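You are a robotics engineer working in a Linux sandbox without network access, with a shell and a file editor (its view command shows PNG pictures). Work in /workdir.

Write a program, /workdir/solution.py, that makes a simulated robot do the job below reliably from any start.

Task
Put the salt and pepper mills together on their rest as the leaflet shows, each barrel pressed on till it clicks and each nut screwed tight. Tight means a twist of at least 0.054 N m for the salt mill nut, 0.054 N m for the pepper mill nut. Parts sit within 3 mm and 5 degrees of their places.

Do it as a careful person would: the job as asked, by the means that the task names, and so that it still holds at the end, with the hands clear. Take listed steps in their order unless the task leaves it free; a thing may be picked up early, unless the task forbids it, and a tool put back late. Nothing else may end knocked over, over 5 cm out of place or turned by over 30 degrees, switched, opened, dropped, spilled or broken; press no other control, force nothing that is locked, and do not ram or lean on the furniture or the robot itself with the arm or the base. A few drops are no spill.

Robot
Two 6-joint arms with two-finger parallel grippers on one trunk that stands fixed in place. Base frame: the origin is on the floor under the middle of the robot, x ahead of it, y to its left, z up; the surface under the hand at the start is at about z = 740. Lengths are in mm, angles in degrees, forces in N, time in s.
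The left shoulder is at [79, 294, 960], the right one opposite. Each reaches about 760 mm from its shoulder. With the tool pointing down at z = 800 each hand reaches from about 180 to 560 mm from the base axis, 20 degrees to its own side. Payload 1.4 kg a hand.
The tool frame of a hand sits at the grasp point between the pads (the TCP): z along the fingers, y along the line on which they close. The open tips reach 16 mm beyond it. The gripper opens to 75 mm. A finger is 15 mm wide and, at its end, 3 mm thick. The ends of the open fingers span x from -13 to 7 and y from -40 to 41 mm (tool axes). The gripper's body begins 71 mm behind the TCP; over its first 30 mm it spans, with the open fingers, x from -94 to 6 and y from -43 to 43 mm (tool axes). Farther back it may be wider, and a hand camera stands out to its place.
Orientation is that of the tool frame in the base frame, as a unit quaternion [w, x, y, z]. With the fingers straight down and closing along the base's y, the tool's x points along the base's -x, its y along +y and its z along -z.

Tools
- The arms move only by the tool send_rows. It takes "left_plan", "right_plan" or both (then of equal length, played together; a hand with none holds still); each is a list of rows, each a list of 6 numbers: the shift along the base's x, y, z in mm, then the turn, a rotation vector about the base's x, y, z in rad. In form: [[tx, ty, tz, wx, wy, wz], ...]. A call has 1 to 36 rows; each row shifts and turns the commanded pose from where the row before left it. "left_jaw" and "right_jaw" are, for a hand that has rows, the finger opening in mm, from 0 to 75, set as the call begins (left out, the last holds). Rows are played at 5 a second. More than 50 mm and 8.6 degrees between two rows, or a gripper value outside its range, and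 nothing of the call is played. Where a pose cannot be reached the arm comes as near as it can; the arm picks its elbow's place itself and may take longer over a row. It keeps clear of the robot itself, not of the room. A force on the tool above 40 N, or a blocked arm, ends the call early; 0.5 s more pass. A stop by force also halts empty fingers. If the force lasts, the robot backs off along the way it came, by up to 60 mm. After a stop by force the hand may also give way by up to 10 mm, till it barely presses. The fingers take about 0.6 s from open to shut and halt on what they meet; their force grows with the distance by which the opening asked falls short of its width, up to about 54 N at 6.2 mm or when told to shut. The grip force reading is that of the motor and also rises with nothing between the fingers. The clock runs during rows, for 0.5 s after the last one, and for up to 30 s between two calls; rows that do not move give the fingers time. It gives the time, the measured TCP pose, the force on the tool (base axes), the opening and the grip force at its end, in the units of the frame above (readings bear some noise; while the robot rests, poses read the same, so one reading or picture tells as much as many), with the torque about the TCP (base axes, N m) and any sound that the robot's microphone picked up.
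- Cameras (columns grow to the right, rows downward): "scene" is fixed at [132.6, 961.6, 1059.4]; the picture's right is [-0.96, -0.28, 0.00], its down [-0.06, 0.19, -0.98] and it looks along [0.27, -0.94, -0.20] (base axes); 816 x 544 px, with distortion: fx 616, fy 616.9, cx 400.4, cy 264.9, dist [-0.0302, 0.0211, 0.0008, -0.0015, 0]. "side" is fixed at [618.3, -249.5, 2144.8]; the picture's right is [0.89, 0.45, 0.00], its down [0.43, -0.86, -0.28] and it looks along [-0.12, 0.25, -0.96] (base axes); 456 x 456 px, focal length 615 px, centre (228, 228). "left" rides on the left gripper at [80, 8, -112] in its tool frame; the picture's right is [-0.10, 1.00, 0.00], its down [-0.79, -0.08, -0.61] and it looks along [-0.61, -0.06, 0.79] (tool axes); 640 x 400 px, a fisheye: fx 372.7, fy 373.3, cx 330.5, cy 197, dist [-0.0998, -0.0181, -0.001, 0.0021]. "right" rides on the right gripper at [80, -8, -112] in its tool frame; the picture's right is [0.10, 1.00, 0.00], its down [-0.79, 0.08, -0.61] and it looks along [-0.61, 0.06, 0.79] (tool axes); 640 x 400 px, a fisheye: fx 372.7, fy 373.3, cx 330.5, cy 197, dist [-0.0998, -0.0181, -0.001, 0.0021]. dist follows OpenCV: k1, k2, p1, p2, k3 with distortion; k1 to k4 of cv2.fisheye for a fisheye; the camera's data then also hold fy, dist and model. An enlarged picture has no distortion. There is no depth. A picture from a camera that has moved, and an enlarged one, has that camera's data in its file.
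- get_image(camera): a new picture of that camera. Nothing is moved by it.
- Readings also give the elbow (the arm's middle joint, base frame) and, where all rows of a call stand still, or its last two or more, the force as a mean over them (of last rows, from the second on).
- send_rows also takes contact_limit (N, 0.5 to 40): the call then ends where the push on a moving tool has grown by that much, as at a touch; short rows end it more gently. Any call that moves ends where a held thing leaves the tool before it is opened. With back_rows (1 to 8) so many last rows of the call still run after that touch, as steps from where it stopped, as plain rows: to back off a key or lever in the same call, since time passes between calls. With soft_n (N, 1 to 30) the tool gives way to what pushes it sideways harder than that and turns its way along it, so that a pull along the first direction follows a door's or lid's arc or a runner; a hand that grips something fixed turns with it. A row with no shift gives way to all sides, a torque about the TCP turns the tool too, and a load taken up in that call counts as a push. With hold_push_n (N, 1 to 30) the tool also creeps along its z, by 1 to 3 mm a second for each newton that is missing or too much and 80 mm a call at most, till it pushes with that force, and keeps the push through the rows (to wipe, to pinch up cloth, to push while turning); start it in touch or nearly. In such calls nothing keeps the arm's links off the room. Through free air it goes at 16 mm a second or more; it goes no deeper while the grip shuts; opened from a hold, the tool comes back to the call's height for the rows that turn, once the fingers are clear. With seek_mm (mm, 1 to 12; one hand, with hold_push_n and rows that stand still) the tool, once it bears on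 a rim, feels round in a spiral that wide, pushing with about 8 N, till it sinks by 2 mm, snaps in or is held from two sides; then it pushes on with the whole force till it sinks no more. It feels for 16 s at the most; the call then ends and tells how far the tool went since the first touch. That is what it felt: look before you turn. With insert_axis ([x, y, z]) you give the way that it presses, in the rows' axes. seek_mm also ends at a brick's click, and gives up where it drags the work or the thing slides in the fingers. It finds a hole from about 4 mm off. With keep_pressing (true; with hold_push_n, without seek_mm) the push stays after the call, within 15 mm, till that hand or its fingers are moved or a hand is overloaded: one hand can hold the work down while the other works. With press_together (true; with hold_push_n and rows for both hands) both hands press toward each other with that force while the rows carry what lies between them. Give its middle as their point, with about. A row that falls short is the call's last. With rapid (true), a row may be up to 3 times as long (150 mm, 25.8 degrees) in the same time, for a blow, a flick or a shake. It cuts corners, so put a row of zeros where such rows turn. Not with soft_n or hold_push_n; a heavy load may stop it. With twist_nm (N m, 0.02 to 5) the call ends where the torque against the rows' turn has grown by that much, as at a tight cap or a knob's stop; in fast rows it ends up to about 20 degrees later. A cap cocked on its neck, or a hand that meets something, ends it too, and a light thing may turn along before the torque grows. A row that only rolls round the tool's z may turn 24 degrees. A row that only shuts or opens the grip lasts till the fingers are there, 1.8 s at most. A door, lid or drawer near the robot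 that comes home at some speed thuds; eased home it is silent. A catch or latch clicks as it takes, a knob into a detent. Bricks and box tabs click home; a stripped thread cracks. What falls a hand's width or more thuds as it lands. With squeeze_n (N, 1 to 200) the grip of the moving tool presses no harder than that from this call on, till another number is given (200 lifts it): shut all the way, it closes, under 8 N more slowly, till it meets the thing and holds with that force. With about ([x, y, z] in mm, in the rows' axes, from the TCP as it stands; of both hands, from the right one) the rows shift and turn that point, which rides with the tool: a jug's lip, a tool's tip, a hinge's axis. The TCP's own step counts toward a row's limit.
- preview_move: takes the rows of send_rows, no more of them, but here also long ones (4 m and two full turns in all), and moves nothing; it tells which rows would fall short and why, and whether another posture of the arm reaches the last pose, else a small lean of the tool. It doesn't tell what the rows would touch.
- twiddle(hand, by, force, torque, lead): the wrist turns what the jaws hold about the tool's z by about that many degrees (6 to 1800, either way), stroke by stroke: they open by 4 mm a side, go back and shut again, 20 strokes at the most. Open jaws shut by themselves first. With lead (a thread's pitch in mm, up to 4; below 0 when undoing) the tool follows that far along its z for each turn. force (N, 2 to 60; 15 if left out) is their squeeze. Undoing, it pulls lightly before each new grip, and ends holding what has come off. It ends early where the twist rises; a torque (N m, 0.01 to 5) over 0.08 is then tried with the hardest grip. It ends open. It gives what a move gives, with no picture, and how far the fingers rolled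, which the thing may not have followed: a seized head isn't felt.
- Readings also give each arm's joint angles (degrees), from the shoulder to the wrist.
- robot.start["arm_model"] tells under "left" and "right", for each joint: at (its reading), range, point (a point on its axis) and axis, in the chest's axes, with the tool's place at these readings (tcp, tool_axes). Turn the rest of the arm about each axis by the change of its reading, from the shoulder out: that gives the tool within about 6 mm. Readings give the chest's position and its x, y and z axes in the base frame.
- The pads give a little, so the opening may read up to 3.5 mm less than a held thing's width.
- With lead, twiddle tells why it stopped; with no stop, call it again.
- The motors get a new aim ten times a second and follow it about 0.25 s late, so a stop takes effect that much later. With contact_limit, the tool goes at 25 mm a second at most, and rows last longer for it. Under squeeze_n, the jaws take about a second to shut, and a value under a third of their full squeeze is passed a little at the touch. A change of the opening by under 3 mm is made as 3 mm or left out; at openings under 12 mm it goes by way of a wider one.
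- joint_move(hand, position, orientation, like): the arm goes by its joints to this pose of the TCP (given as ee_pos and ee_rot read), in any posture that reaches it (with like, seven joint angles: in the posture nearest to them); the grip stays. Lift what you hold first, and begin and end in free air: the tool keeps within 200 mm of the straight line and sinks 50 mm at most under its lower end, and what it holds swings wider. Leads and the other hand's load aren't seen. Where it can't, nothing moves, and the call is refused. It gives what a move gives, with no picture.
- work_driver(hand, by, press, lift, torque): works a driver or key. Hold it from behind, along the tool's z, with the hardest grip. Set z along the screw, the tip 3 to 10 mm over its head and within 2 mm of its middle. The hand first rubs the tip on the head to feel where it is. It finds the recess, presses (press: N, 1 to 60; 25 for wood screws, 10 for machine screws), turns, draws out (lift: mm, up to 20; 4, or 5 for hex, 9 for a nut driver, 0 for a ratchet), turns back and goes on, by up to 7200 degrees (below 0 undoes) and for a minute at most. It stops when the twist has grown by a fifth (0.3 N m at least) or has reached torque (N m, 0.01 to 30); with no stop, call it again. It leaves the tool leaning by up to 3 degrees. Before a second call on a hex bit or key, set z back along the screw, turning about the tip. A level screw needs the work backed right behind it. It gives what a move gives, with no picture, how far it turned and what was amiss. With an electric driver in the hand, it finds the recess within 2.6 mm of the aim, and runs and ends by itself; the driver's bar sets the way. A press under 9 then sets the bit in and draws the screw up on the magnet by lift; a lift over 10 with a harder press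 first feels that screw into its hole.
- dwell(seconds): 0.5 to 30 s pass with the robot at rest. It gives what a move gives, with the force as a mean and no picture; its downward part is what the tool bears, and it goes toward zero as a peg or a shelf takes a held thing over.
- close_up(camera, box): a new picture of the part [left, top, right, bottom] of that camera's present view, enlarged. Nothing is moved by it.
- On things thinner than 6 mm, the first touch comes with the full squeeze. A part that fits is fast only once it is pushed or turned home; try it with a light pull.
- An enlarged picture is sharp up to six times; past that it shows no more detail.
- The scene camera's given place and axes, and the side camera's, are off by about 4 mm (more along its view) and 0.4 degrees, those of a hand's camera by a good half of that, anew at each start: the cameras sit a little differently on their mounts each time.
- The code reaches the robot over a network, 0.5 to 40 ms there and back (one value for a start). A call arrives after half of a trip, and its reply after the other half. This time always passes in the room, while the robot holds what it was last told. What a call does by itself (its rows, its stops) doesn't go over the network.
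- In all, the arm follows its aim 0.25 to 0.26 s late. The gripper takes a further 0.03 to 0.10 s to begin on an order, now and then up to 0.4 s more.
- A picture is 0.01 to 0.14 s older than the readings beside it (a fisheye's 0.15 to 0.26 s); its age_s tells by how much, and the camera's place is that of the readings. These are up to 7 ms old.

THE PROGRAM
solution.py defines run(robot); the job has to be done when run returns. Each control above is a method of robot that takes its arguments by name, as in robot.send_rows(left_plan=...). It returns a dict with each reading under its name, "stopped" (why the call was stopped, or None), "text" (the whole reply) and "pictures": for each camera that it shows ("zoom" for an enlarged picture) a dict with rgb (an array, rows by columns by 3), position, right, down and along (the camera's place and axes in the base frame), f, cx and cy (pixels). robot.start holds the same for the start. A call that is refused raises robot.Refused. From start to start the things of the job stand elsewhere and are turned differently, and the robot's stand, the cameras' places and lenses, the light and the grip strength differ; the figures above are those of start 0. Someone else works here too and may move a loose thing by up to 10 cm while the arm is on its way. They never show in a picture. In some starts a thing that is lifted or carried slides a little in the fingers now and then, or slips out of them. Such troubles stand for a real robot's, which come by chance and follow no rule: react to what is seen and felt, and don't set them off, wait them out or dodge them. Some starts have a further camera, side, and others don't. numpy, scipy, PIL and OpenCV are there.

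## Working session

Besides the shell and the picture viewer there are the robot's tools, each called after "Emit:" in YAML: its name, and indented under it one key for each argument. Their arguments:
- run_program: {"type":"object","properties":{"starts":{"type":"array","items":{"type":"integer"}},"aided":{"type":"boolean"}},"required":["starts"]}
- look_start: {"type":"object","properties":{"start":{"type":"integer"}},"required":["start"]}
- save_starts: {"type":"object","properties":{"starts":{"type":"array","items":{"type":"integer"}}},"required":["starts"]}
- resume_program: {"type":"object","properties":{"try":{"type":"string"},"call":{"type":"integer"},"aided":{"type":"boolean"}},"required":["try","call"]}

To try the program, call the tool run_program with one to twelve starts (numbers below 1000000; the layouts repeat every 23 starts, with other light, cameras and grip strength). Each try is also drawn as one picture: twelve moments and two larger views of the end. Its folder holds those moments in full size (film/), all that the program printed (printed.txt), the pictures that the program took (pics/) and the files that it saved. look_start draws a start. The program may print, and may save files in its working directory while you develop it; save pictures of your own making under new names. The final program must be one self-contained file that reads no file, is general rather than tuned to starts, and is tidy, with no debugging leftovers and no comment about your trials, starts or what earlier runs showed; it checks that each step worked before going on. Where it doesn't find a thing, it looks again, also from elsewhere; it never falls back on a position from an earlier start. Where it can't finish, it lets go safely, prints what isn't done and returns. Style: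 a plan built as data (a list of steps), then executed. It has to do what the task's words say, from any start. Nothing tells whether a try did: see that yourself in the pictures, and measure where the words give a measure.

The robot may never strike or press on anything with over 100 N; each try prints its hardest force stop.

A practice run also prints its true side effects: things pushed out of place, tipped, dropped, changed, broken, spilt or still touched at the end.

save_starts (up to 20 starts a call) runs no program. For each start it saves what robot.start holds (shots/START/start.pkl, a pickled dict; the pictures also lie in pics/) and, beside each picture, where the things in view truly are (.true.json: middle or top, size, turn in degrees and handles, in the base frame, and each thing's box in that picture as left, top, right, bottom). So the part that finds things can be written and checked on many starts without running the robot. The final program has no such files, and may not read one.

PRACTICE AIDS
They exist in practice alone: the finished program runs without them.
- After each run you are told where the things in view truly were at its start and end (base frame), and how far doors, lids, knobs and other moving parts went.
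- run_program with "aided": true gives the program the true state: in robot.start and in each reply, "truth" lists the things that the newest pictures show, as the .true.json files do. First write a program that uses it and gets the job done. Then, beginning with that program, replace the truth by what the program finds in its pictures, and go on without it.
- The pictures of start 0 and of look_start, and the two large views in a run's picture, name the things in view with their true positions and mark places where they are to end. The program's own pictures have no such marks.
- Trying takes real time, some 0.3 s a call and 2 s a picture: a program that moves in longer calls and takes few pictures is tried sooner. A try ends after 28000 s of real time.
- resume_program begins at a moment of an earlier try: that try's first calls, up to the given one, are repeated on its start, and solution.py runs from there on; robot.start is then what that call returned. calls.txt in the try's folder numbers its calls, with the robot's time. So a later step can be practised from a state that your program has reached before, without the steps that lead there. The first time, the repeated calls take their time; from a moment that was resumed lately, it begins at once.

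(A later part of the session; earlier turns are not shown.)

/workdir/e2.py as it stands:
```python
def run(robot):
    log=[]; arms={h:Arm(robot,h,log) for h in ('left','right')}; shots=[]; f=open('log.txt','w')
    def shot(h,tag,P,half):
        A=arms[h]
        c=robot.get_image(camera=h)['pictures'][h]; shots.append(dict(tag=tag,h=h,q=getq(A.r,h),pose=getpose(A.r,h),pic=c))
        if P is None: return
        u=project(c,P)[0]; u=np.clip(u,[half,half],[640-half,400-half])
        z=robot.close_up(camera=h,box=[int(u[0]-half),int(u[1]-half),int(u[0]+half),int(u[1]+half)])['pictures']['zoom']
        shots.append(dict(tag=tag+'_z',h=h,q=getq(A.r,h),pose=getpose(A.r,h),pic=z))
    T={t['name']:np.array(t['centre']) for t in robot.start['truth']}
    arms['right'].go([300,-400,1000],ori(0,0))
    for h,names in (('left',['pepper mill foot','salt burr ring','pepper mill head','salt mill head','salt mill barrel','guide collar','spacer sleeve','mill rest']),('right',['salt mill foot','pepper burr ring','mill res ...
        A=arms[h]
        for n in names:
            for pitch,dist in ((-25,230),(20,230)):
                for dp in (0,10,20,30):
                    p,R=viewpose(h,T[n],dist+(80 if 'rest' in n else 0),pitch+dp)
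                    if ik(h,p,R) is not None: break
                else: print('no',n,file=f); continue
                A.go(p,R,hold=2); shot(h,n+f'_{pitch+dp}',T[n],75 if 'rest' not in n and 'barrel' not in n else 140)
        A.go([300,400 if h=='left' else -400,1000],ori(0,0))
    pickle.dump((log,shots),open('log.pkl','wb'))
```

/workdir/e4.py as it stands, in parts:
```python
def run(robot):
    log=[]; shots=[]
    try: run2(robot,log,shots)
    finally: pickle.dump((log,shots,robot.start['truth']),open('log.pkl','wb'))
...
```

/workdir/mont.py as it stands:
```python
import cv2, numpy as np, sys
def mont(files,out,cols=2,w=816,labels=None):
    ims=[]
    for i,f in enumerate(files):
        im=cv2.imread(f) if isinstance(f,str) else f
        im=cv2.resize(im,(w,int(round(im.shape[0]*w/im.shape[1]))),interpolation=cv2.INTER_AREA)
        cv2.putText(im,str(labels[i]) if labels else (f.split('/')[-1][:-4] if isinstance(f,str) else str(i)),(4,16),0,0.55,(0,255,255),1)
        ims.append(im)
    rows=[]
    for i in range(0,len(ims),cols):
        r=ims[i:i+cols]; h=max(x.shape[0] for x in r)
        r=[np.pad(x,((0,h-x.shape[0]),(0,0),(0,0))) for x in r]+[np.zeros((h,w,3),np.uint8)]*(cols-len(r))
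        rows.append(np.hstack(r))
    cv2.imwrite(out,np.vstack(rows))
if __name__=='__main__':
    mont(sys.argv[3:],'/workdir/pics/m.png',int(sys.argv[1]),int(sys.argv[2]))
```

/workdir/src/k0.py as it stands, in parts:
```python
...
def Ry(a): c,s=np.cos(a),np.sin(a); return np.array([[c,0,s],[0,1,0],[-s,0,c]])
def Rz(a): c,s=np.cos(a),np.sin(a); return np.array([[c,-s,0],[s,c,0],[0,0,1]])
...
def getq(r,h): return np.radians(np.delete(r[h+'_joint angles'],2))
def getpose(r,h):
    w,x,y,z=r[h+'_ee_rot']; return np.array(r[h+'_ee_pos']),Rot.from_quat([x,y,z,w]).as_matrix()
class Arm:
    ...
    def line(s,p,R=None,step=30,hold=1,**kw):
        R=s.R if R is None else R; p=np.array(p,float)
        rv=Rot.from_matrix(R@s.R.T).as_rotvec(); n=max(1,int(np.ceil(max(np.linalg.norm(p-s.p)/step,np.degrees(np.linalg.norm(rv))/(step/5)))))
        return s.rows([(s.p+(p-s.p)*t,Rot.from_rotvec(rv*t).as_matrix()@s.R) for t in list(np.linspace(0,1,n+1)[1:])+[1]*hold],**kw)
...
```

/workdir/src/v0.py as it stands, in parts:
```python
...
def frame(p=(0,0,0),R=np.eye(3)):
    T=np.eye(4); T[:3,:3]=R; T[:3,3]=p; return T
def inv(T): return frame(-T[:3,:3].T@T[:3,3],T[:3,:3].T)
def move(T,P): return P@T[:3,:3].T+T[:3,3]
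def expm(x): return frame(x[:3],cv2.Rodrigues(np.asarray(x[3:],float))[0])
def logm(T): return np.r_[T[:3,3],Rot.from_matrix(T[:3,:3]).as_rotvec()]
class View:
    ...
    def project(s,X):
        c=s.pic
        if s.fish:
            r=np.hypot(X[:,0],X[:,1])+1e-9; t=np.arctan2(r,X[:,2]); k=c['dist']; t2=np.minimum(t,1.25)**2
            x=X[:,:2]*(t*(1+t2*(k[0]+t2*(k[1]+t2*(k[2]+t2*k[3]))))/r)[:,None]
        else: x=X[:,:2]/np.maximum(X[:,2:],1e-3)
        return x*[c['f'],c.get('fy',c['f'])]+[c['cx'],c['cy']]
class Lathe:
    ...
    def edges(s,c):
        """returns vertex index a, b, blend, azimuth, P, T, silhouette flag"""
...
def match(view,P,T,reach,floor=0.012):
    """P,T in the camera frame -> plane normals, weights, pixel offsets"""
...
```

View /workdir/pics/m.png

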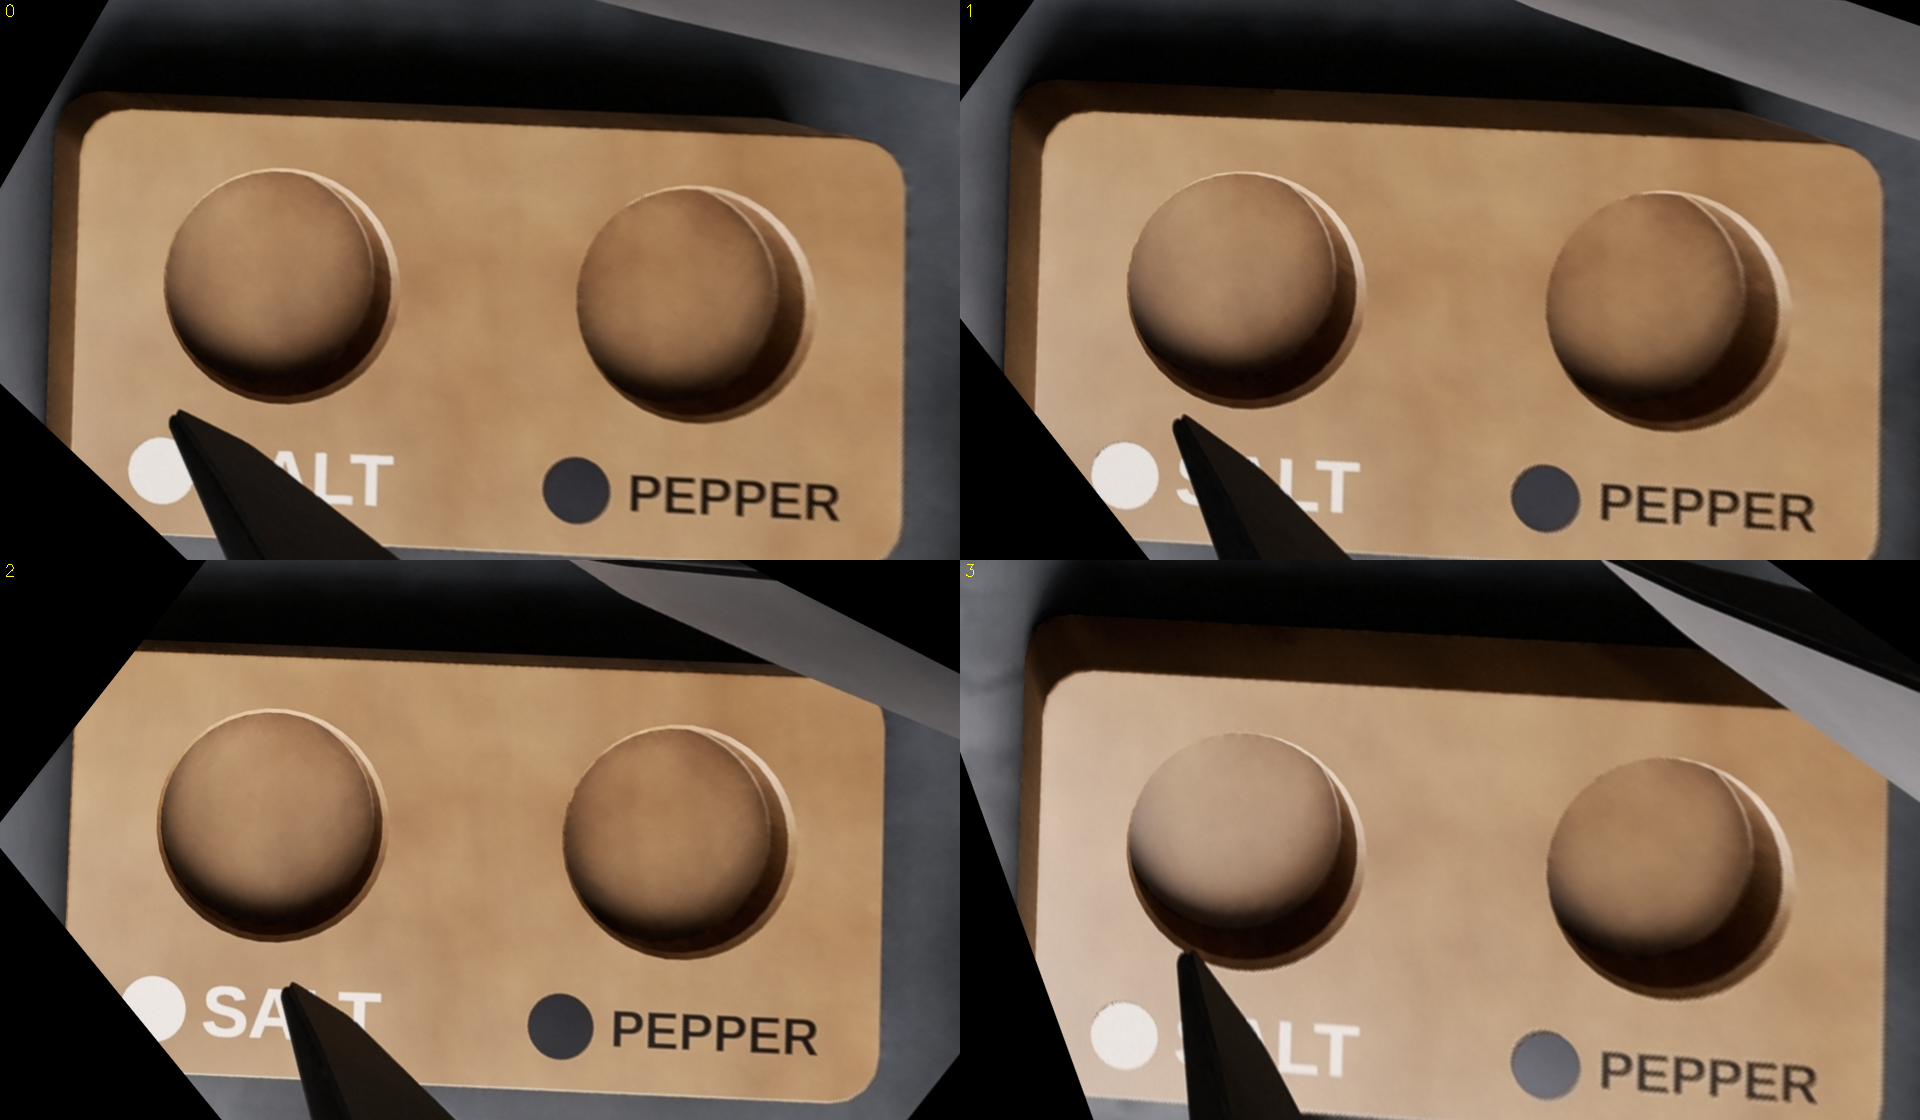

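```bash
cd /workdir; python3 - <<'E'
import pickle,cv2,numpy as np
from mont import mont
log,shots=pickle.load(open('runs/008_start2/log.pkl','rb'))
S={s['tag']:s for s in shots}
L=[]
for t in ('pepper burr ring_open','spacer sleeve_held'):
    im=S[t]['pic']['rgb'][120:400,90:590,::-1]; im=(255*(im/255.)**0.55).astype(np.uint8); im=cv2.resize(im,None,fx=3,fy=3,interpolation=cv2.INTER_CUBIC)
    for x in range(100,590,50): cv2.putText(im,str(x),((x-90)*3,12),0,0.45,(0,255,255)); cv2.line(im,((x-90)*3,0),((x-90)*3,20),(0,255,255))
    L.append(im); print(S[t]['r']['right_opening'])
cv2.imwrite('pics/m.png',np.vstack(L))
E
```

```text
75.0
13.4
```

View /workdir/pics/m.png

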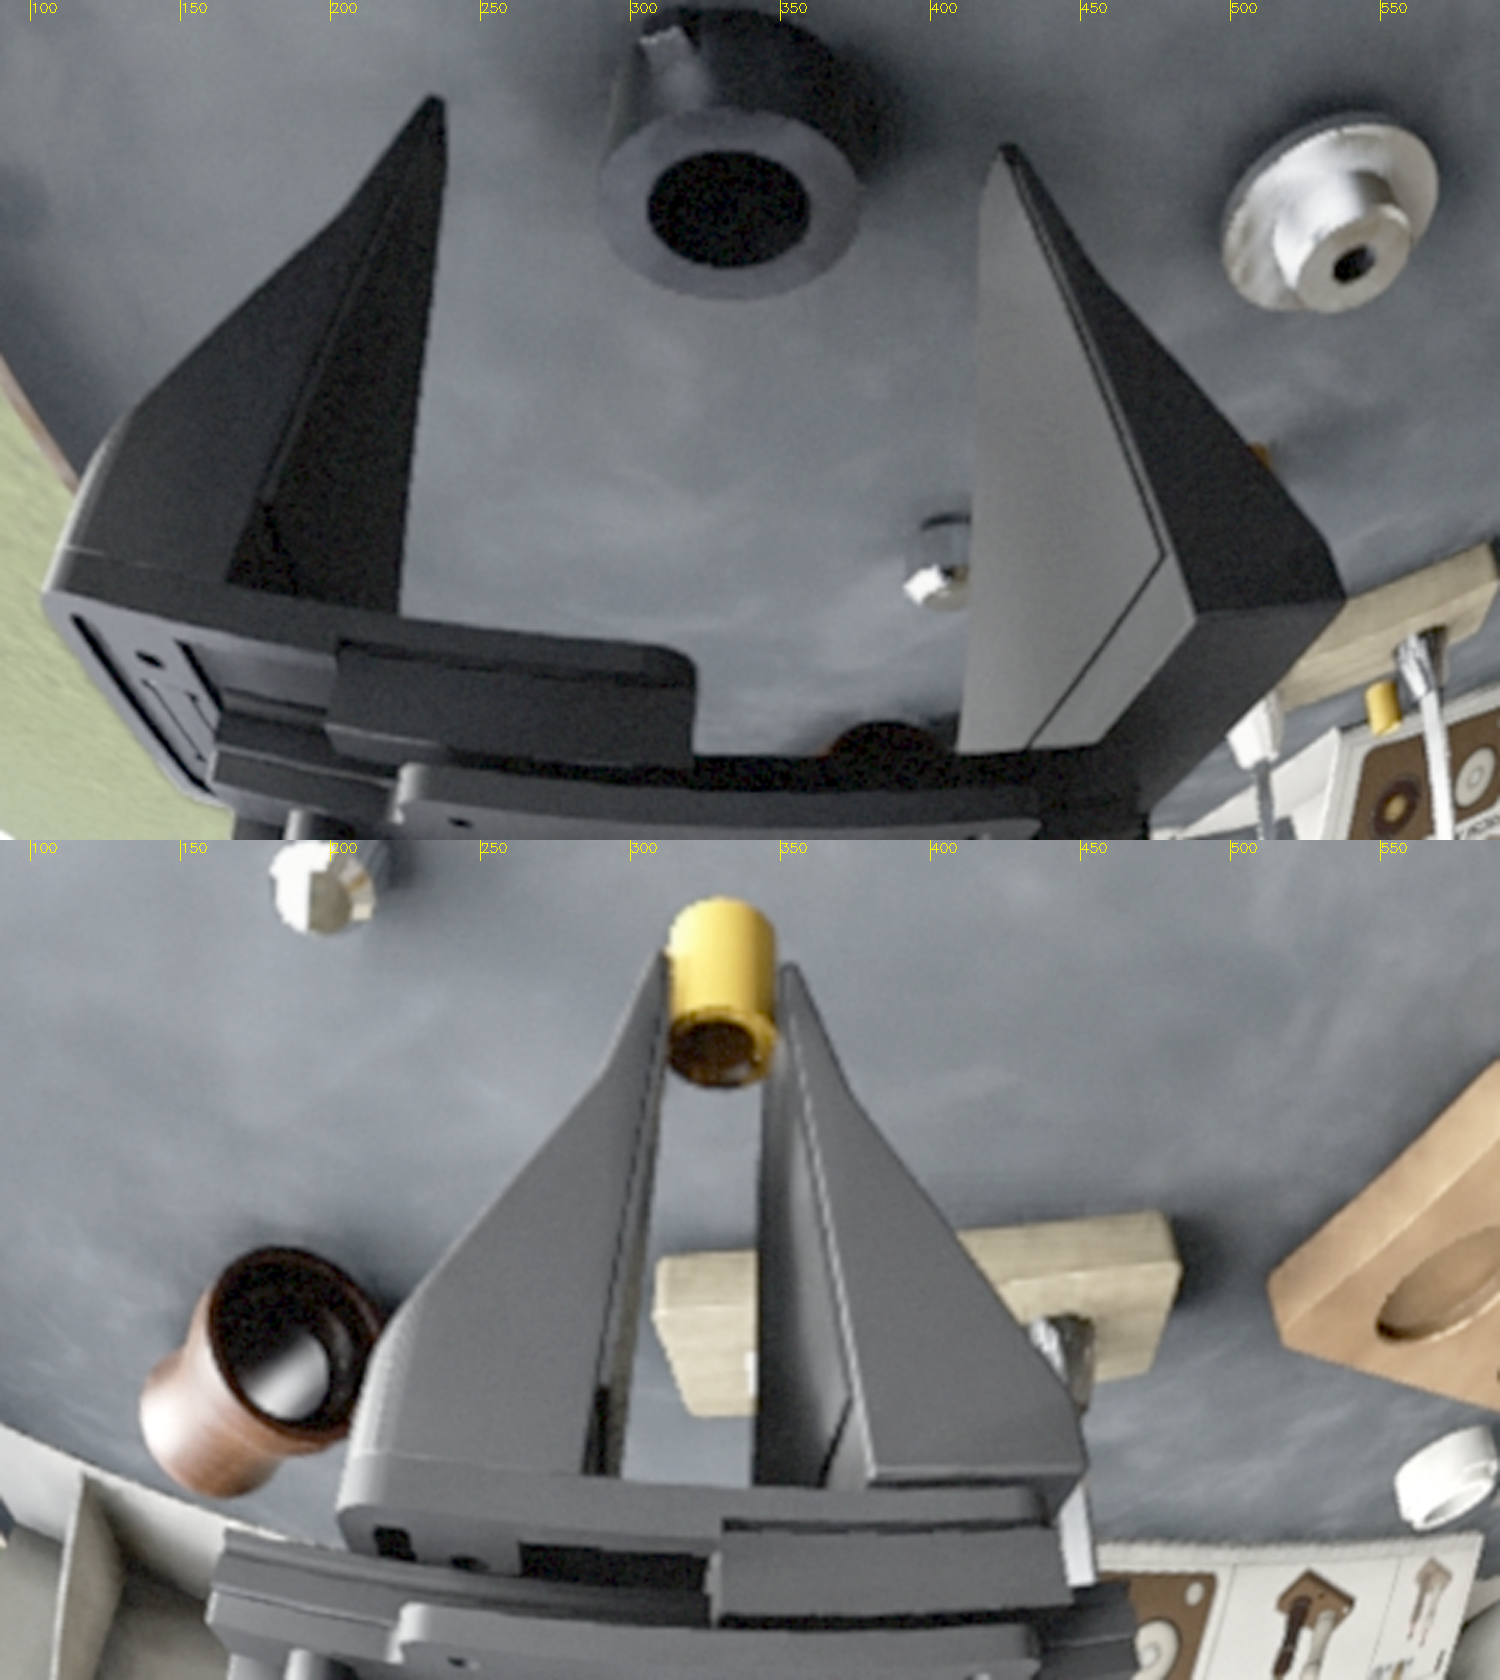

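```bash
cd /workdir; python3 - <<'E'
import sys; sys.path.insert(0,'/workdir/src')
from v0 import *
from scipy.optimize import least_squares
log,shots=pickle.load(open('runs/008_start2/log.pkl','rb'))
S={s['tag']:s for s in shots}
s=S['pepper burr ring_open']; v=View(s['pic']); p,R=getpose(s['r'],'right'); M=inv(v.T)@frame(p,R); print(inv(M))
px=lambda a:(np.array(a)+.5)/3-.5+[90,120]
for sg,a,b in [(1,(1008,145),(790,122)),(1,(1195,613),(872,635)),(1,(1343,598),(1086,625)),(1,(1328,548),(1075,570)),(1,(1095,270),(855,258)),(-1,(433,96),(660,112)),(-1,(65,548),(350,612)),(-1,(45,592),(338,672)),(-1,(135,410),(385,500)),(-1,(338,212),(602,237)),(-1,(695,670),(1045,660))]:
    r=least_squares(lambda x:np.r_[v.project(move(M,x[None]+[0,sg*37.5,0]))[0]-px(a),v.project(move(M,x[None]+[0,sg*6.7,0]))[0]-px(b)],[0,0,-30]); print(sg,r.x,r.fun)
for sg,a in [(1,(1000,150)),(1,(985,190)),(1,(972,450)),(1,(958,752)),(1,(1163,555)),(1,(1030,748)),(-1,(443,100)),(-1,(447,150)),(-1,(400,612))]:
    r=least_squares(lambda x:v.project(move(M,np.array([[x[0],sg*37.5,x[1]]])))[0]-px(a),[0,-30]); print(sg,r.x)
E
python3 - <<'E'
import cv2,numpy as np
a=cv2.imread('/workdir/shots/3/pics/000_scene.png')[0:260,200:700]; b=cv2.imread('/workdir/shots/7/pics/000_scene.png')[0:320,130:630];c=cv2.imread('/workdir/shots/10/pics/000_scene.png')[0:300,20:560]; d=cv2.imread('/workdir/shots/4/pics/000_scene.png')[0:320,316:816]
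import sys; sys.path.insert(0,'/workdir')
from mont import mont
mont([(255*(x/255.)**0.5).astype(np.uint8) for x in (a,b,c,d)],'/workdir/pics/m.png',2,800)
E
```

```text
[[   0.1    -0.78   -0.61   80.93]
 [   1.      0.08    0.06   -8.45]
 [  -0.     -0.61    0.79 -112.94]
 [   0.      0.      0.      1.  ]]
1 [ 2.41  1.72 13.15] [ 0.03 -0.29 -0.02  0.27]
1 [  4.34   4.72 -65.55] [ 0.15  1.58  0.01 -1.41]
1 [  2.61  24.96 -64.32] [ 0.04  0.25 -0.01 -0.21]
1 [  2.85  24.98 -58.03] [ 0.1   0.9  -0.02 -0.79]
1 [  0.9    8.39 -12.17] [-0.07  1.01  0.07 -0.95]
-1 [ 2.83 -2.26 12.51] [-0.    0.06  0.   -0.06]
-1 [ -0.78 -25.93 -64.7 ] [-0.13  0.49  0.07 -0.44]
-1 [  0.65 -25.45 -71.49] [-0.49  1.57  0.25 -1.41]
-1 [ -5.92 -26.83 -44.93] [-1.63  8.6   1.   -7.99]
-1 [  4.21  -7.48 -16.23] [-0.05  0.68  0.05 -0.66]
-1 [  0.08  34.8  -67.01] [ 0.09 -1.61  0.1   1.73]
1 [ 2.63 11.06]
1 [-5.25 12.57]
1 [-30.83 -13.67]
1 [-54.63 -50.12]
1 [  9.09 -61.43]
1 [-28.81 -62.16]
-1 [4.6  8.86]
-1 [-3.98  9.88]
-1 [-39.44 -40.92]
```

View /workdir/pics/m.png

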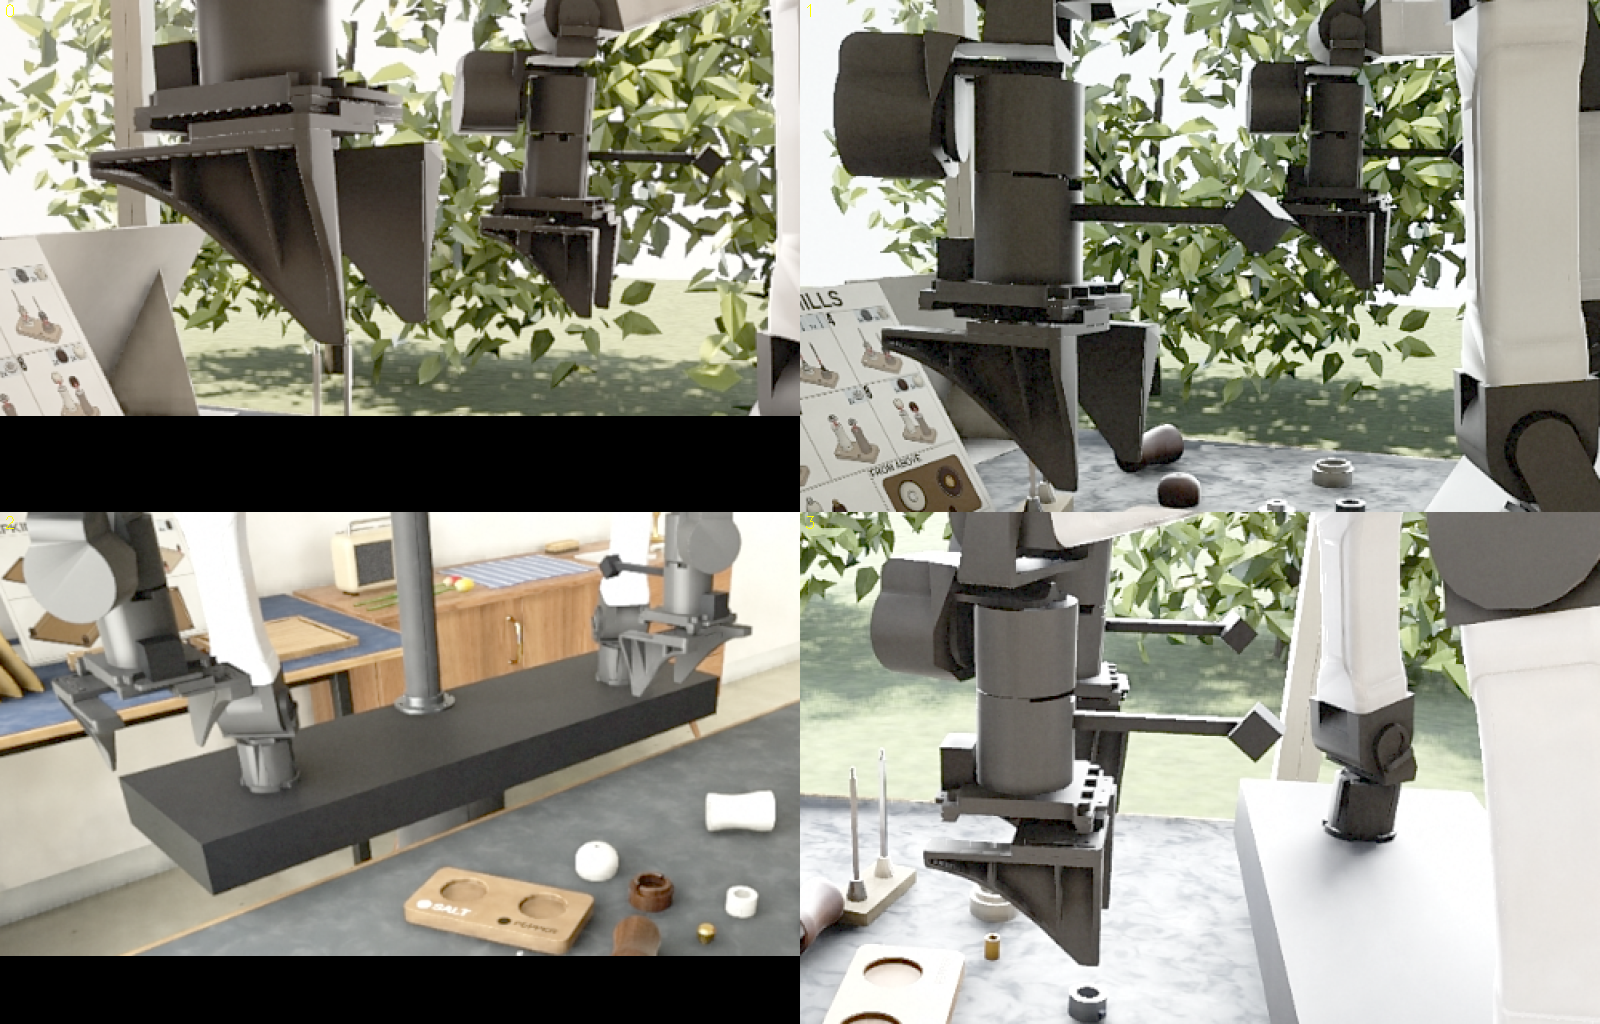

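```bash
cd /workdir; cat >> src/v0.py <<'E'
from scipy.spatial import ConvexHull
class Convex:
    def __init__(s,pts): s.pts=np.array(pts,float); s.eq=np.unique(np.round(ConvexHull(s.pts).equations,4),axis=0)
    def blocks(s,c,P,grow=0.):
        a=s.eq[:,:3]@c+s.eq[:,3]-grow; d=(P-c)@s.eq[:,:3].T; d=np.where(np.abs(d)<1e-9,1e-9,d); t=-a/d
        return np.maximum(np.where(d<0,t,0).max(1),0)<np.where(d>0,t,1).min(1).clip(None,1)
TIP=Convex([(x,y,z) for x,z,w in ((4,15,3),(-6,15,3),(5,-14,8.5),(-32,-14,5)) for y in (0,w)])
ROOT=Convex([(x,y,z) for x,z,w in ((5,-14,8.5),(-32,-14,5),(5,-55,26),(6,-72,26),(-70,-58,22),(-70,-72,26)) for y in (0,w)])
PALM=Convex([(x,y,z) for x in (-94,6) for y in (-48,48) for z in (-65,-101)])
def hand_hides(c,P,opening,grow=2.):
    h=PALM.blocks(c,P,grow)
    for sg in (1,-1):
        f=np.array([1,sg,1]); o=np.array([0,opening/2,0])
        for b in (TIP,ROOT): h|=b.blocks(c*f-o,P*f-o,grow)
    return h
def oriented(view):
    g=view.img; gx=cv2.Sobel(g,-1,1,0)/8; gy=cv2.Sobel(g,-1,0,1)/8; out=[]
    for a in np.arange(8)*np.pi/8:
        m=np.linalg.norm(gx*np.cos(a)+gy*np.sin(a),axis=2); x=np.linalg.norm(-gx*np.sin(a)+gy*np.cos(a),axis=2)
        m=np.maximum(m-x,0); out.append(m/(m+0.015))
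    return np.array(out)
def shift_score(G,u,t,reach,step=1):
    b=np.round(np.arctan2(t[:,0],-t[:,1])/np.pi*8).astype(int)%8; o=np.arange(-reach,reach+1,step)
    x=np.clip(np.round(u[:,0]).astype(int)[:,None]+o,0,G.shape[2]-1); y=np.clip(np.round(u[:,1]).astype(int)[:,None]+o,0,G.shape[1]-1)
    return G[b[:,None,None],y[:,:,None],x[:,None,:]].mean(0),o
E
cat > shapes0.py <<'E'
from v0 import *
HZ=[0,3,7,12,17,22,26,29,32,34,35.3]
BZ=[0,6,12,20,28,36,44,52,60,68,76,81,84]
PAR=dict(
 foot=dict(R=26.5,h1=19,rs=22.3,H=28,c=1,ri=17.2,ci=1,zl=11,rl=12.5),
 ring=dict(R=16.5,H=22,ri=10),
 sleeve=dict(R=7,H=22,rc=5.3,ri=4.4,c=1),
 collar=dict(rb=14.8,z1=5,R=20.5,z2=8,rs=11.5,H=19,c=1,ri=4.4),
 head=dict({f'r{i}':r for i,r in enumerate([23.5,24.8,25.7,26,25.5,24,22,19.5,15.5,11,6])},H=36),
 nut=dict(rb=7.3,z1=3,R=9.9,z2=5,z3=15,H=18,rt=7),
 barrel=dict({f'r{i}':r for i,r in enumerate([26.5,26.5,26,24.7,23.3,22.3,22,22.4,23.2,23.8,23.8,23.4,23])},H=84,ri=22.8,rt=15.5,zs=10,rs=17),
 rest=dict(a=100,b=52,rc=12,H=20,x=50,y=10,R=28.3,dx=-28,dy=-36,dr=8))
def profile(k,p):
    g=type('P',(),p)
    if k=='foot': return [(g.rl,0),(g.R-.8,0),(g.R,.8),(g.R,g.h1),(g.rs,g.h1),(g.rs,g.H-g.c),(g.rs-g.c,g.H),(g.ri+g.ci,g.H),(g.ri,g.H-g.ci),(g.ri,g.zl),(g.rl,g.zl)]
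    if k=='ring': return [(13,0),(g.R-.8,0),(g.R,.8),(g.R,g.H),(g.ri,g.H),(g.ri,14),(12.3,.8)]
    if k=='sleeve': return [(g.rc,0),(g.R,0),(g.R,g.H),(g.rc,g.H),(g.ri,g.H-g.c),(g.ri,1)]
    if k=='collar': return [(6,0),(g.rb-.8,0),(g.rb,.8),(g.rb,g.z1),(g.R,g.z1),(g.R,g.z2),(g.rs,g.z2),(g.rs,g.H-g.c),(g.rs-g.c,g.H),(g.ri,g.H),(g.ri,1.5)]
    if k=='head': return [(0,0)]+[(p[f'r{i}'],z) for i,z in enumerate(HZ)]+[(0,g.H)]
    if k=='nut': return [(0,0),(g.rb,0),(g.rb,g.z1),(g.R,g.z2),(g.R,g.z3),(g.rt,g.H),(0,g.H)]
    if k=='barrel': return [(g.ri,0)]+[(p[f'r{i}'],z*g.H/84) for i,z in enumerate(BZ)]+[(g.rt,g.H),(g.rt,60),(g.rs,g.zs),(g.ri,g.zs)]
def restlines(p):
    g=type('P',(),p); P=[];T=[]
    def arc(cx,cy,r,a):
        P.append(np.c_[cx+r*np.cos(a),cy+r*np.sin(a),0*a+g.H]); T.append(np.c_[-np.sin(a),np.cos(a),0*a])
    for sx in (-1,1):
        arc(sx*g.x,g.y,g.R,np.arange(60)*np.pi/30); arc(sx*g.x+g.dx,g.dy,g.dr,np.arange(20)*np.pi/10)
        t=np.linspace(-1,1,28); P.append(np.c_[0*t+sx*g.a,t*38,0*t+g.H]); T.append(np.tile([0,1.,0],(28,1)))
        t=np.linspace(-1,1,56); P.append(np.c_[t*86,0*t+sx*g.b,0*t+g.H]); T.append(np.tile([1.,0,0],(56,1)))
    for k,(sx,sy) in enumerate(((1,1),(-1,1),(-1,-1),(1,-1))): arc(sx*(g.a-g.rc),sy*(g.b-g.rc),g.rc,(k+np.linspace(.1,.9,5))*np.pi/2)
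    return np.vstack(P),np.vstack(T)
def kind(n): return n.split()[-1]
def objpose(t):
    k=kind(t['name']); c=np.array(t['centre'])
    if k=='barrel':
        R=Rz(np.radians(t['yaw']))@Ry(np.radians(92)); return frame(c-R[:,2]*42,R)
    return frame([c[0],c[1],740],Rz(np.radians(t['yaw'])))
E
cat > calib.py <<'E'
import sys; sys.path.insert(0,'/workdir/src')
from shapes0 import *
from scipy.sparse import lil_matrix, coo_matrix
import copy, json
def load(run):
    D=pickle.load(open(f'runs/{run}/log.pkl','rb')); shots=D[1]
    st=int(run.split('start')[1]); tr=json.load(open(f'shots/{st}/pics/000_side.true.json'))['things']
    objs=[dict(name=t['name'],k=kind(t['name']),T=objpose(t),T0=objpose(t),run=run) for t in tr if kind(t['name']) in PAR and not (st==12 and t['name']=='pepper mill foot')]
    cams=[]
    for s in shots:
        v=View(s['pic'])
        if s['tag'].endswith('_z'): cams[-1]['views'].append(v); continue
        if 'r' in s: q=getq(s['r'],s['h']); pose=getpose(s['r'],s['h'])
        else: q=s['q']; pose=s['pose']
        cams.append(dict(h=s['h'],q=q,qa=s.get('qa'),tool=frame(*pose),T=v.T.copy(),T0=v.T.copy(),views=[v],objs=objs,tag=s['tag'],run=run))
    return objs,cams
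SH={}
def build():
    for k in PAR:
        if k!='rest': SH[k]=Lathe(profile(k,PAR[k]),2.0)
def samples(c,o,v):
    M=inv(c['T'])@o['T']; cen=move(M,np.array([[0,0,10.]])); u=v.project(cen)[0]
    if cen[0,2]<40 or np.linalg.norm(cen)>480 or (o['k']!='rest' and not(-30<u[0]<v.w+30 and -30<u[1]<v.h+30)): return None
    if o['k']=='rest': P,T=restlines(PAR['rest']); e=dict(P=P,T=T,sil=np.ones(len(P),bool),j=np.arange(len(P)))
    else: e=SH[o['k']].edges(inv(M)[:3,3])
    X=move(M,e['P']); u=v.project(X); M2=inv(c['tool'])@c['T0']
    ok=(u[:,0]>4)&(u[:,1]>4)&(u[:,0]<v.w-5)&(u[:,1]<v.h-5)&(X[:,2]/np.linalg.norm(X,axis=1)>0.62)&~hand_hides(M2[:3,3],move(M2,X),75,3)
    if o['k']!='rest': ok&=move(o['T'],e['P'])[:,2]>742.5
    if v.fish and o['k'] in('foot','collar','sleeve'): ok&=e['sil']
    W=move(o['T'],e['P'])
    for o2 in c['objs']:
        if o2 is not o and o2['k']!='rest' and np.linalg.norm(o2['T'][:3,3]-o['T'][:3,3])<170:
            Mi=inv(o2['T']); ok&=~HULL[o2['k']].blocks(move(Mi,c['T'][:3,3]),move(Mi,W),2)
    if ok.sum()<12: return None
    e={k:x[ok] for k,x in e.items()}; e['X']=X[ok]; e['Tc']=e['T']@M[:3,:3].T
    return e
HULL={k:Convex([(r*np.cos(a),r*np.sin(a),z) for r in [max(x[0] for x in profile(k,PAR[k]))] for z in (0,PAR[k]['H']) for a in np.arange(10)*np.pi/5]) for k in PAR if k!='rest'}
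def coarse(c):
    v=c['views'][0]; E=[e for o in c['objs'] for e in [samples(c,o,v)] if e]
    if not E: return False
    X=np.vstack([e['X'][e['sil']] for e in E]); T=np.vstack([e['Tc'][e['sil']] for e in E]); G=oriented(v); G=np.array([cv2.GaussianBlur(g,(0,0),1.5) for g in G])
    k=np.random.permutation(len(X))[:300]; X,T=X[k],T[k]; best=(0,)
    for roll in np.radians(np.arange(-4,4.1,1)):
      for dz in (-8,0,8):
        Y=X@Rz(roll).T+[0,0,dz]; u=v.project(Y); S,o=shift_score(G,u,v.project(Y+.1*T@Rz(roll).T)-u,30,2); i,j=np.unravel_index(S.argmax(),S.shape)
        if S.max()>best[0]: best=(S.max(),roll,o[j],o[i],dz)
    c['T']=c['T']@inv(expm(np.array([0,0,best[4],-best[3]/373,best[2]/373,0]))@frame(R=Rz(best[1]))); c['sc']=best[0]
    return True
def solve(cams,objs,reach,free_obj,free_shape):
    names=[(k,n) for k in PAR for n in PAR[k]] if free_shape else []
    nc=6*len(cams); no=6*len(objs); n=nc+no+len(names); H=np.zeros((n,n)); g=np.zeros(n); oi={id(o):i for i,o in enumerate(objs)}
    dV={}
    for k,nm in names:
        p=dict(PAR[k]); p[nm]+=.01
        dV[k,nm]=((restlines(p)[0]-restlines(PAR[k])[0]) if k=='rest' else (np.array(profile(k,p))-profile(k,PAR[k])))/.01
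    for ci,c in enumerate(cams):
        c['n']=0; c['res']=[]; c['no']=0
        for v in c['views']:
            if not v.fish and reach>4: continue
            for o in c['objs']:
                e=samples(c,o,v)
                if not e: continue
                m,w,off,u,nn=match(v,e['X'],e['Tc'],reach*(1 if v.fish else 2.0)); X=e['X']; d=np.linalg.norm(X,axis=1); sc=v.f/d
                r=(m*X).sum(1)*sc; s=reach/3*(1 if v.fish else 1.5); w=w/(1+(r/s)**2)**2*(0.5 if v.fish else 1)
                c['n']+=w.sum(); c['res']+=list(np.abs(r[w>.2])); c['no']+=w.sum()>8 and v.fish
                mo=m@(inv(c['T'])@o['T'])[:3,:3]
                J=[-m,-np.cross(X,m),mo,np.cross(e['P'],mo)]; idx=list(range(6*ci,6*ci+6))+list(range(nc+6*oi[id(o)],nc+6*oi[id(o)]+6))
                for j,(k,nm) in enumerate(names):
                    if k!=o['k']: continue
                    D=dV[k,nm]
                    if k=='rest': dP=D[e['j']]
                    else: q=D[e['i']]*(1-e['t'][:,None])+np.roll(D,-1,0)[e['i']]*e['t'][:,None]; dP=np.c_[q[:,0]*np.cos(e['a']),q[:,0]*np.sin(e['a']),q[:,1]]
                    J.append(((dP*mo).sum(1)*(0 if v.fish else 1))[:,None]); idx.append(nc+no+j)
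                J=np.hstack(J)*sc[:,None]; H[np.ix_(idx,idx)]+=J.T@(J*w[:,None]); g[idx]+=J.T@(w*r)
        c['H']=H[6*ci:6*ci+6,6*ci:6*ci+6].copy()
        x=logm(inv(c['T0'])@c['T']); W=1/np.array([5,5,5,.03,.03,.03])**2; H[range(6*ci,6*ci+6),range(6*ci,6*ci+6)]+=W; g[6*ci:6*ci+6]+=W*x
    for i,o in enumerate(objs):
        x=logm(inv(o['T0'])@o['T']); sg=np.array([.1,.1,.1,.003,.003,1e-4] if o['k']=='barrel' else [.06,.06,1e-3,1e-5,1e-5,.001 if o['k']=='rest' else 1e-4])*(1 if free_obj else .01)
        k=range(nc+6*i,nc+6*i+6); H[k,k]+=1/sg**2; g[k]+=x/sg**2
    for j,(k,nm) in enumerate(names): H[nc+no+j,nc+no+j]+=20 if (k,nm) not in (('rest','a'),('rest','b'),('rest','H'),('rest','x')) else 1e7
    x=-np.linalg.solve(H,g)
    for i,c in enumerate(cams): c['T']=c['T']@expm(x[6*i:6*i+6])
    for i,o in enumerate(objs): o['T']=o['T']@expm(x[nc+6*i:nc+6*i+6])
    for j,(k,nm) in enumerate(names): PAR[k][nm]+=x[nc+no+j]
    build(); print(reach,sum(c['n'] for c in cams),np.median(np.concatenate([c['res'] for c in cams])),flush=True)
def overlay(c,v):
    im=(255*(v.pic['rgb'][...,::-1]/255.)**.7).astype(np.uint8).copy()
    for o in c['objs']:
        e=samples(c,o,v)
        if e:
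            for u in v.project(e['X']): cv2.circle(im,tuple(np.round(u*16).astype(int)),8 if v.fish else 20,(0,255,0),-1,cv2.LINE_AA,4)
    return im
build()
if __name__=='__main__':
    objs=[];cams=[]
    for r in ('006_start1','009_start4','009_start12'):
        o,c=load(r); objs+=o; cams+=[x for x in c if coarse(x)]
    for reach in (9,7,5,5): solve(cams,objs,reach,False,False)
    for reach in (4,4,3,3,3,2.5,2.5,2,2,2): solve(cams,objs,reach,True,True)
    for k in PAR: print(k,{n:round(float(x),2) for n,x in PAR[k].items()})
    from mont import mont
    seen={}
    for c in cams: seen.setdefault(kind(c['tag'].split('_')[0]),[]).append(c)
    L=[overlay(c,c['views'][1]) for k in seen if k in PAR for c in seen[k][::max(1,len(seen[k])//2)][:2]]
    mont(L,'pics/m.png',4,480)
    for c in cams: del c['views'],c['objs']
    pickle.dump((PAR,objs,cams),open('calib.pkl','wb'))
E
time python3 calib.py
```

```text
9 25356.11264472877 0.986221196243311
7 27228.608497252197 0.6672960031466698
5 25299.760320631318 0.47804608336604226
5 26199.614045423215 0.45223009373537354
4 32229.46775919874 0.42542307778820854
4 30467.247532090045 0.40108540988726604
3 29974.062470761077 0.3142482083184431
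3 29927.24563942149 0.30586671424419
3 31118.673833203604 0.2979546242141349
2.5 28411.29365870187 0.25308888719907535
2.5 31407.459721053903 0.24634057481719576
2 26811.429323727338 0.20742656453198985
2 28159.619346807267 0.20419222615228802
2 27982.634051100453 0.20107596436857458
foot {'R': 26.49, 'h1': 19.74, 'rs': 22.34, 'H': 28.36, 'c': 0.94, 'ri': 17.16, 'ci': 0.97, 'zl': 11.34, 'rl': 12.56}
ring {'R': 16.93, 'H': 23.14, 'ri': 10.43}
sleeve {'R': 7.52, 'H': 22.32, 'rc': 5.53, 'ri': 4.49, 'c': 1.02}
collar {'rb': 14.8, 'z1': 6.8, 'R': 20.79, 'z2': 9.73, 'rs': 11.61, 'H': 19.29, 'c': 0.6, 'ri': 4.5}
head {'r0': 23.5, 'r1': 24.9, 'r2': 25.58, 'r3': 25.99, 'r4': 25.87, 'r5': 24.68, 'r6': 22.88, 'r7': 20.35, 'r8': 17.1, 'r9': 11.0, 'r10': 6.0, 'H': 36.0}
nut {'rb': 7.33, 'z1': 3.4, 'R': 9.76, 'z2': 5.24, 'z3': 15.2, 'H': 18.38, 'rt': 6.97}
barrel {'r0': 26.65, 'r1': 26.83, 'r2': 26.76, 'r3': 25.65, 'r4': 23.85, 'r5': 22.73, 'r6': 22.07, 'r7': 21.97, 'r8': 22.46, 'r9': 23.33, 'r10': 24.69, 'r11': 24.03, 'r12': 23.94, 'H': 83.84, 'ri': 23.54, 'rt': 15.23, 'zs': 9.84, 'rs': 17.03}
rest {'a': 100.0, 'b': 52.0, 'rc': 12.43, 'H': 20.0, 'x': 50.0, 'y': 9.7, 'R': 28.21, 'dx': -27.83, 'dy': -35.94, 'dr': 8.01}
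real	0m50.738s
user	0m48.410s
sys	0m2.357s
```

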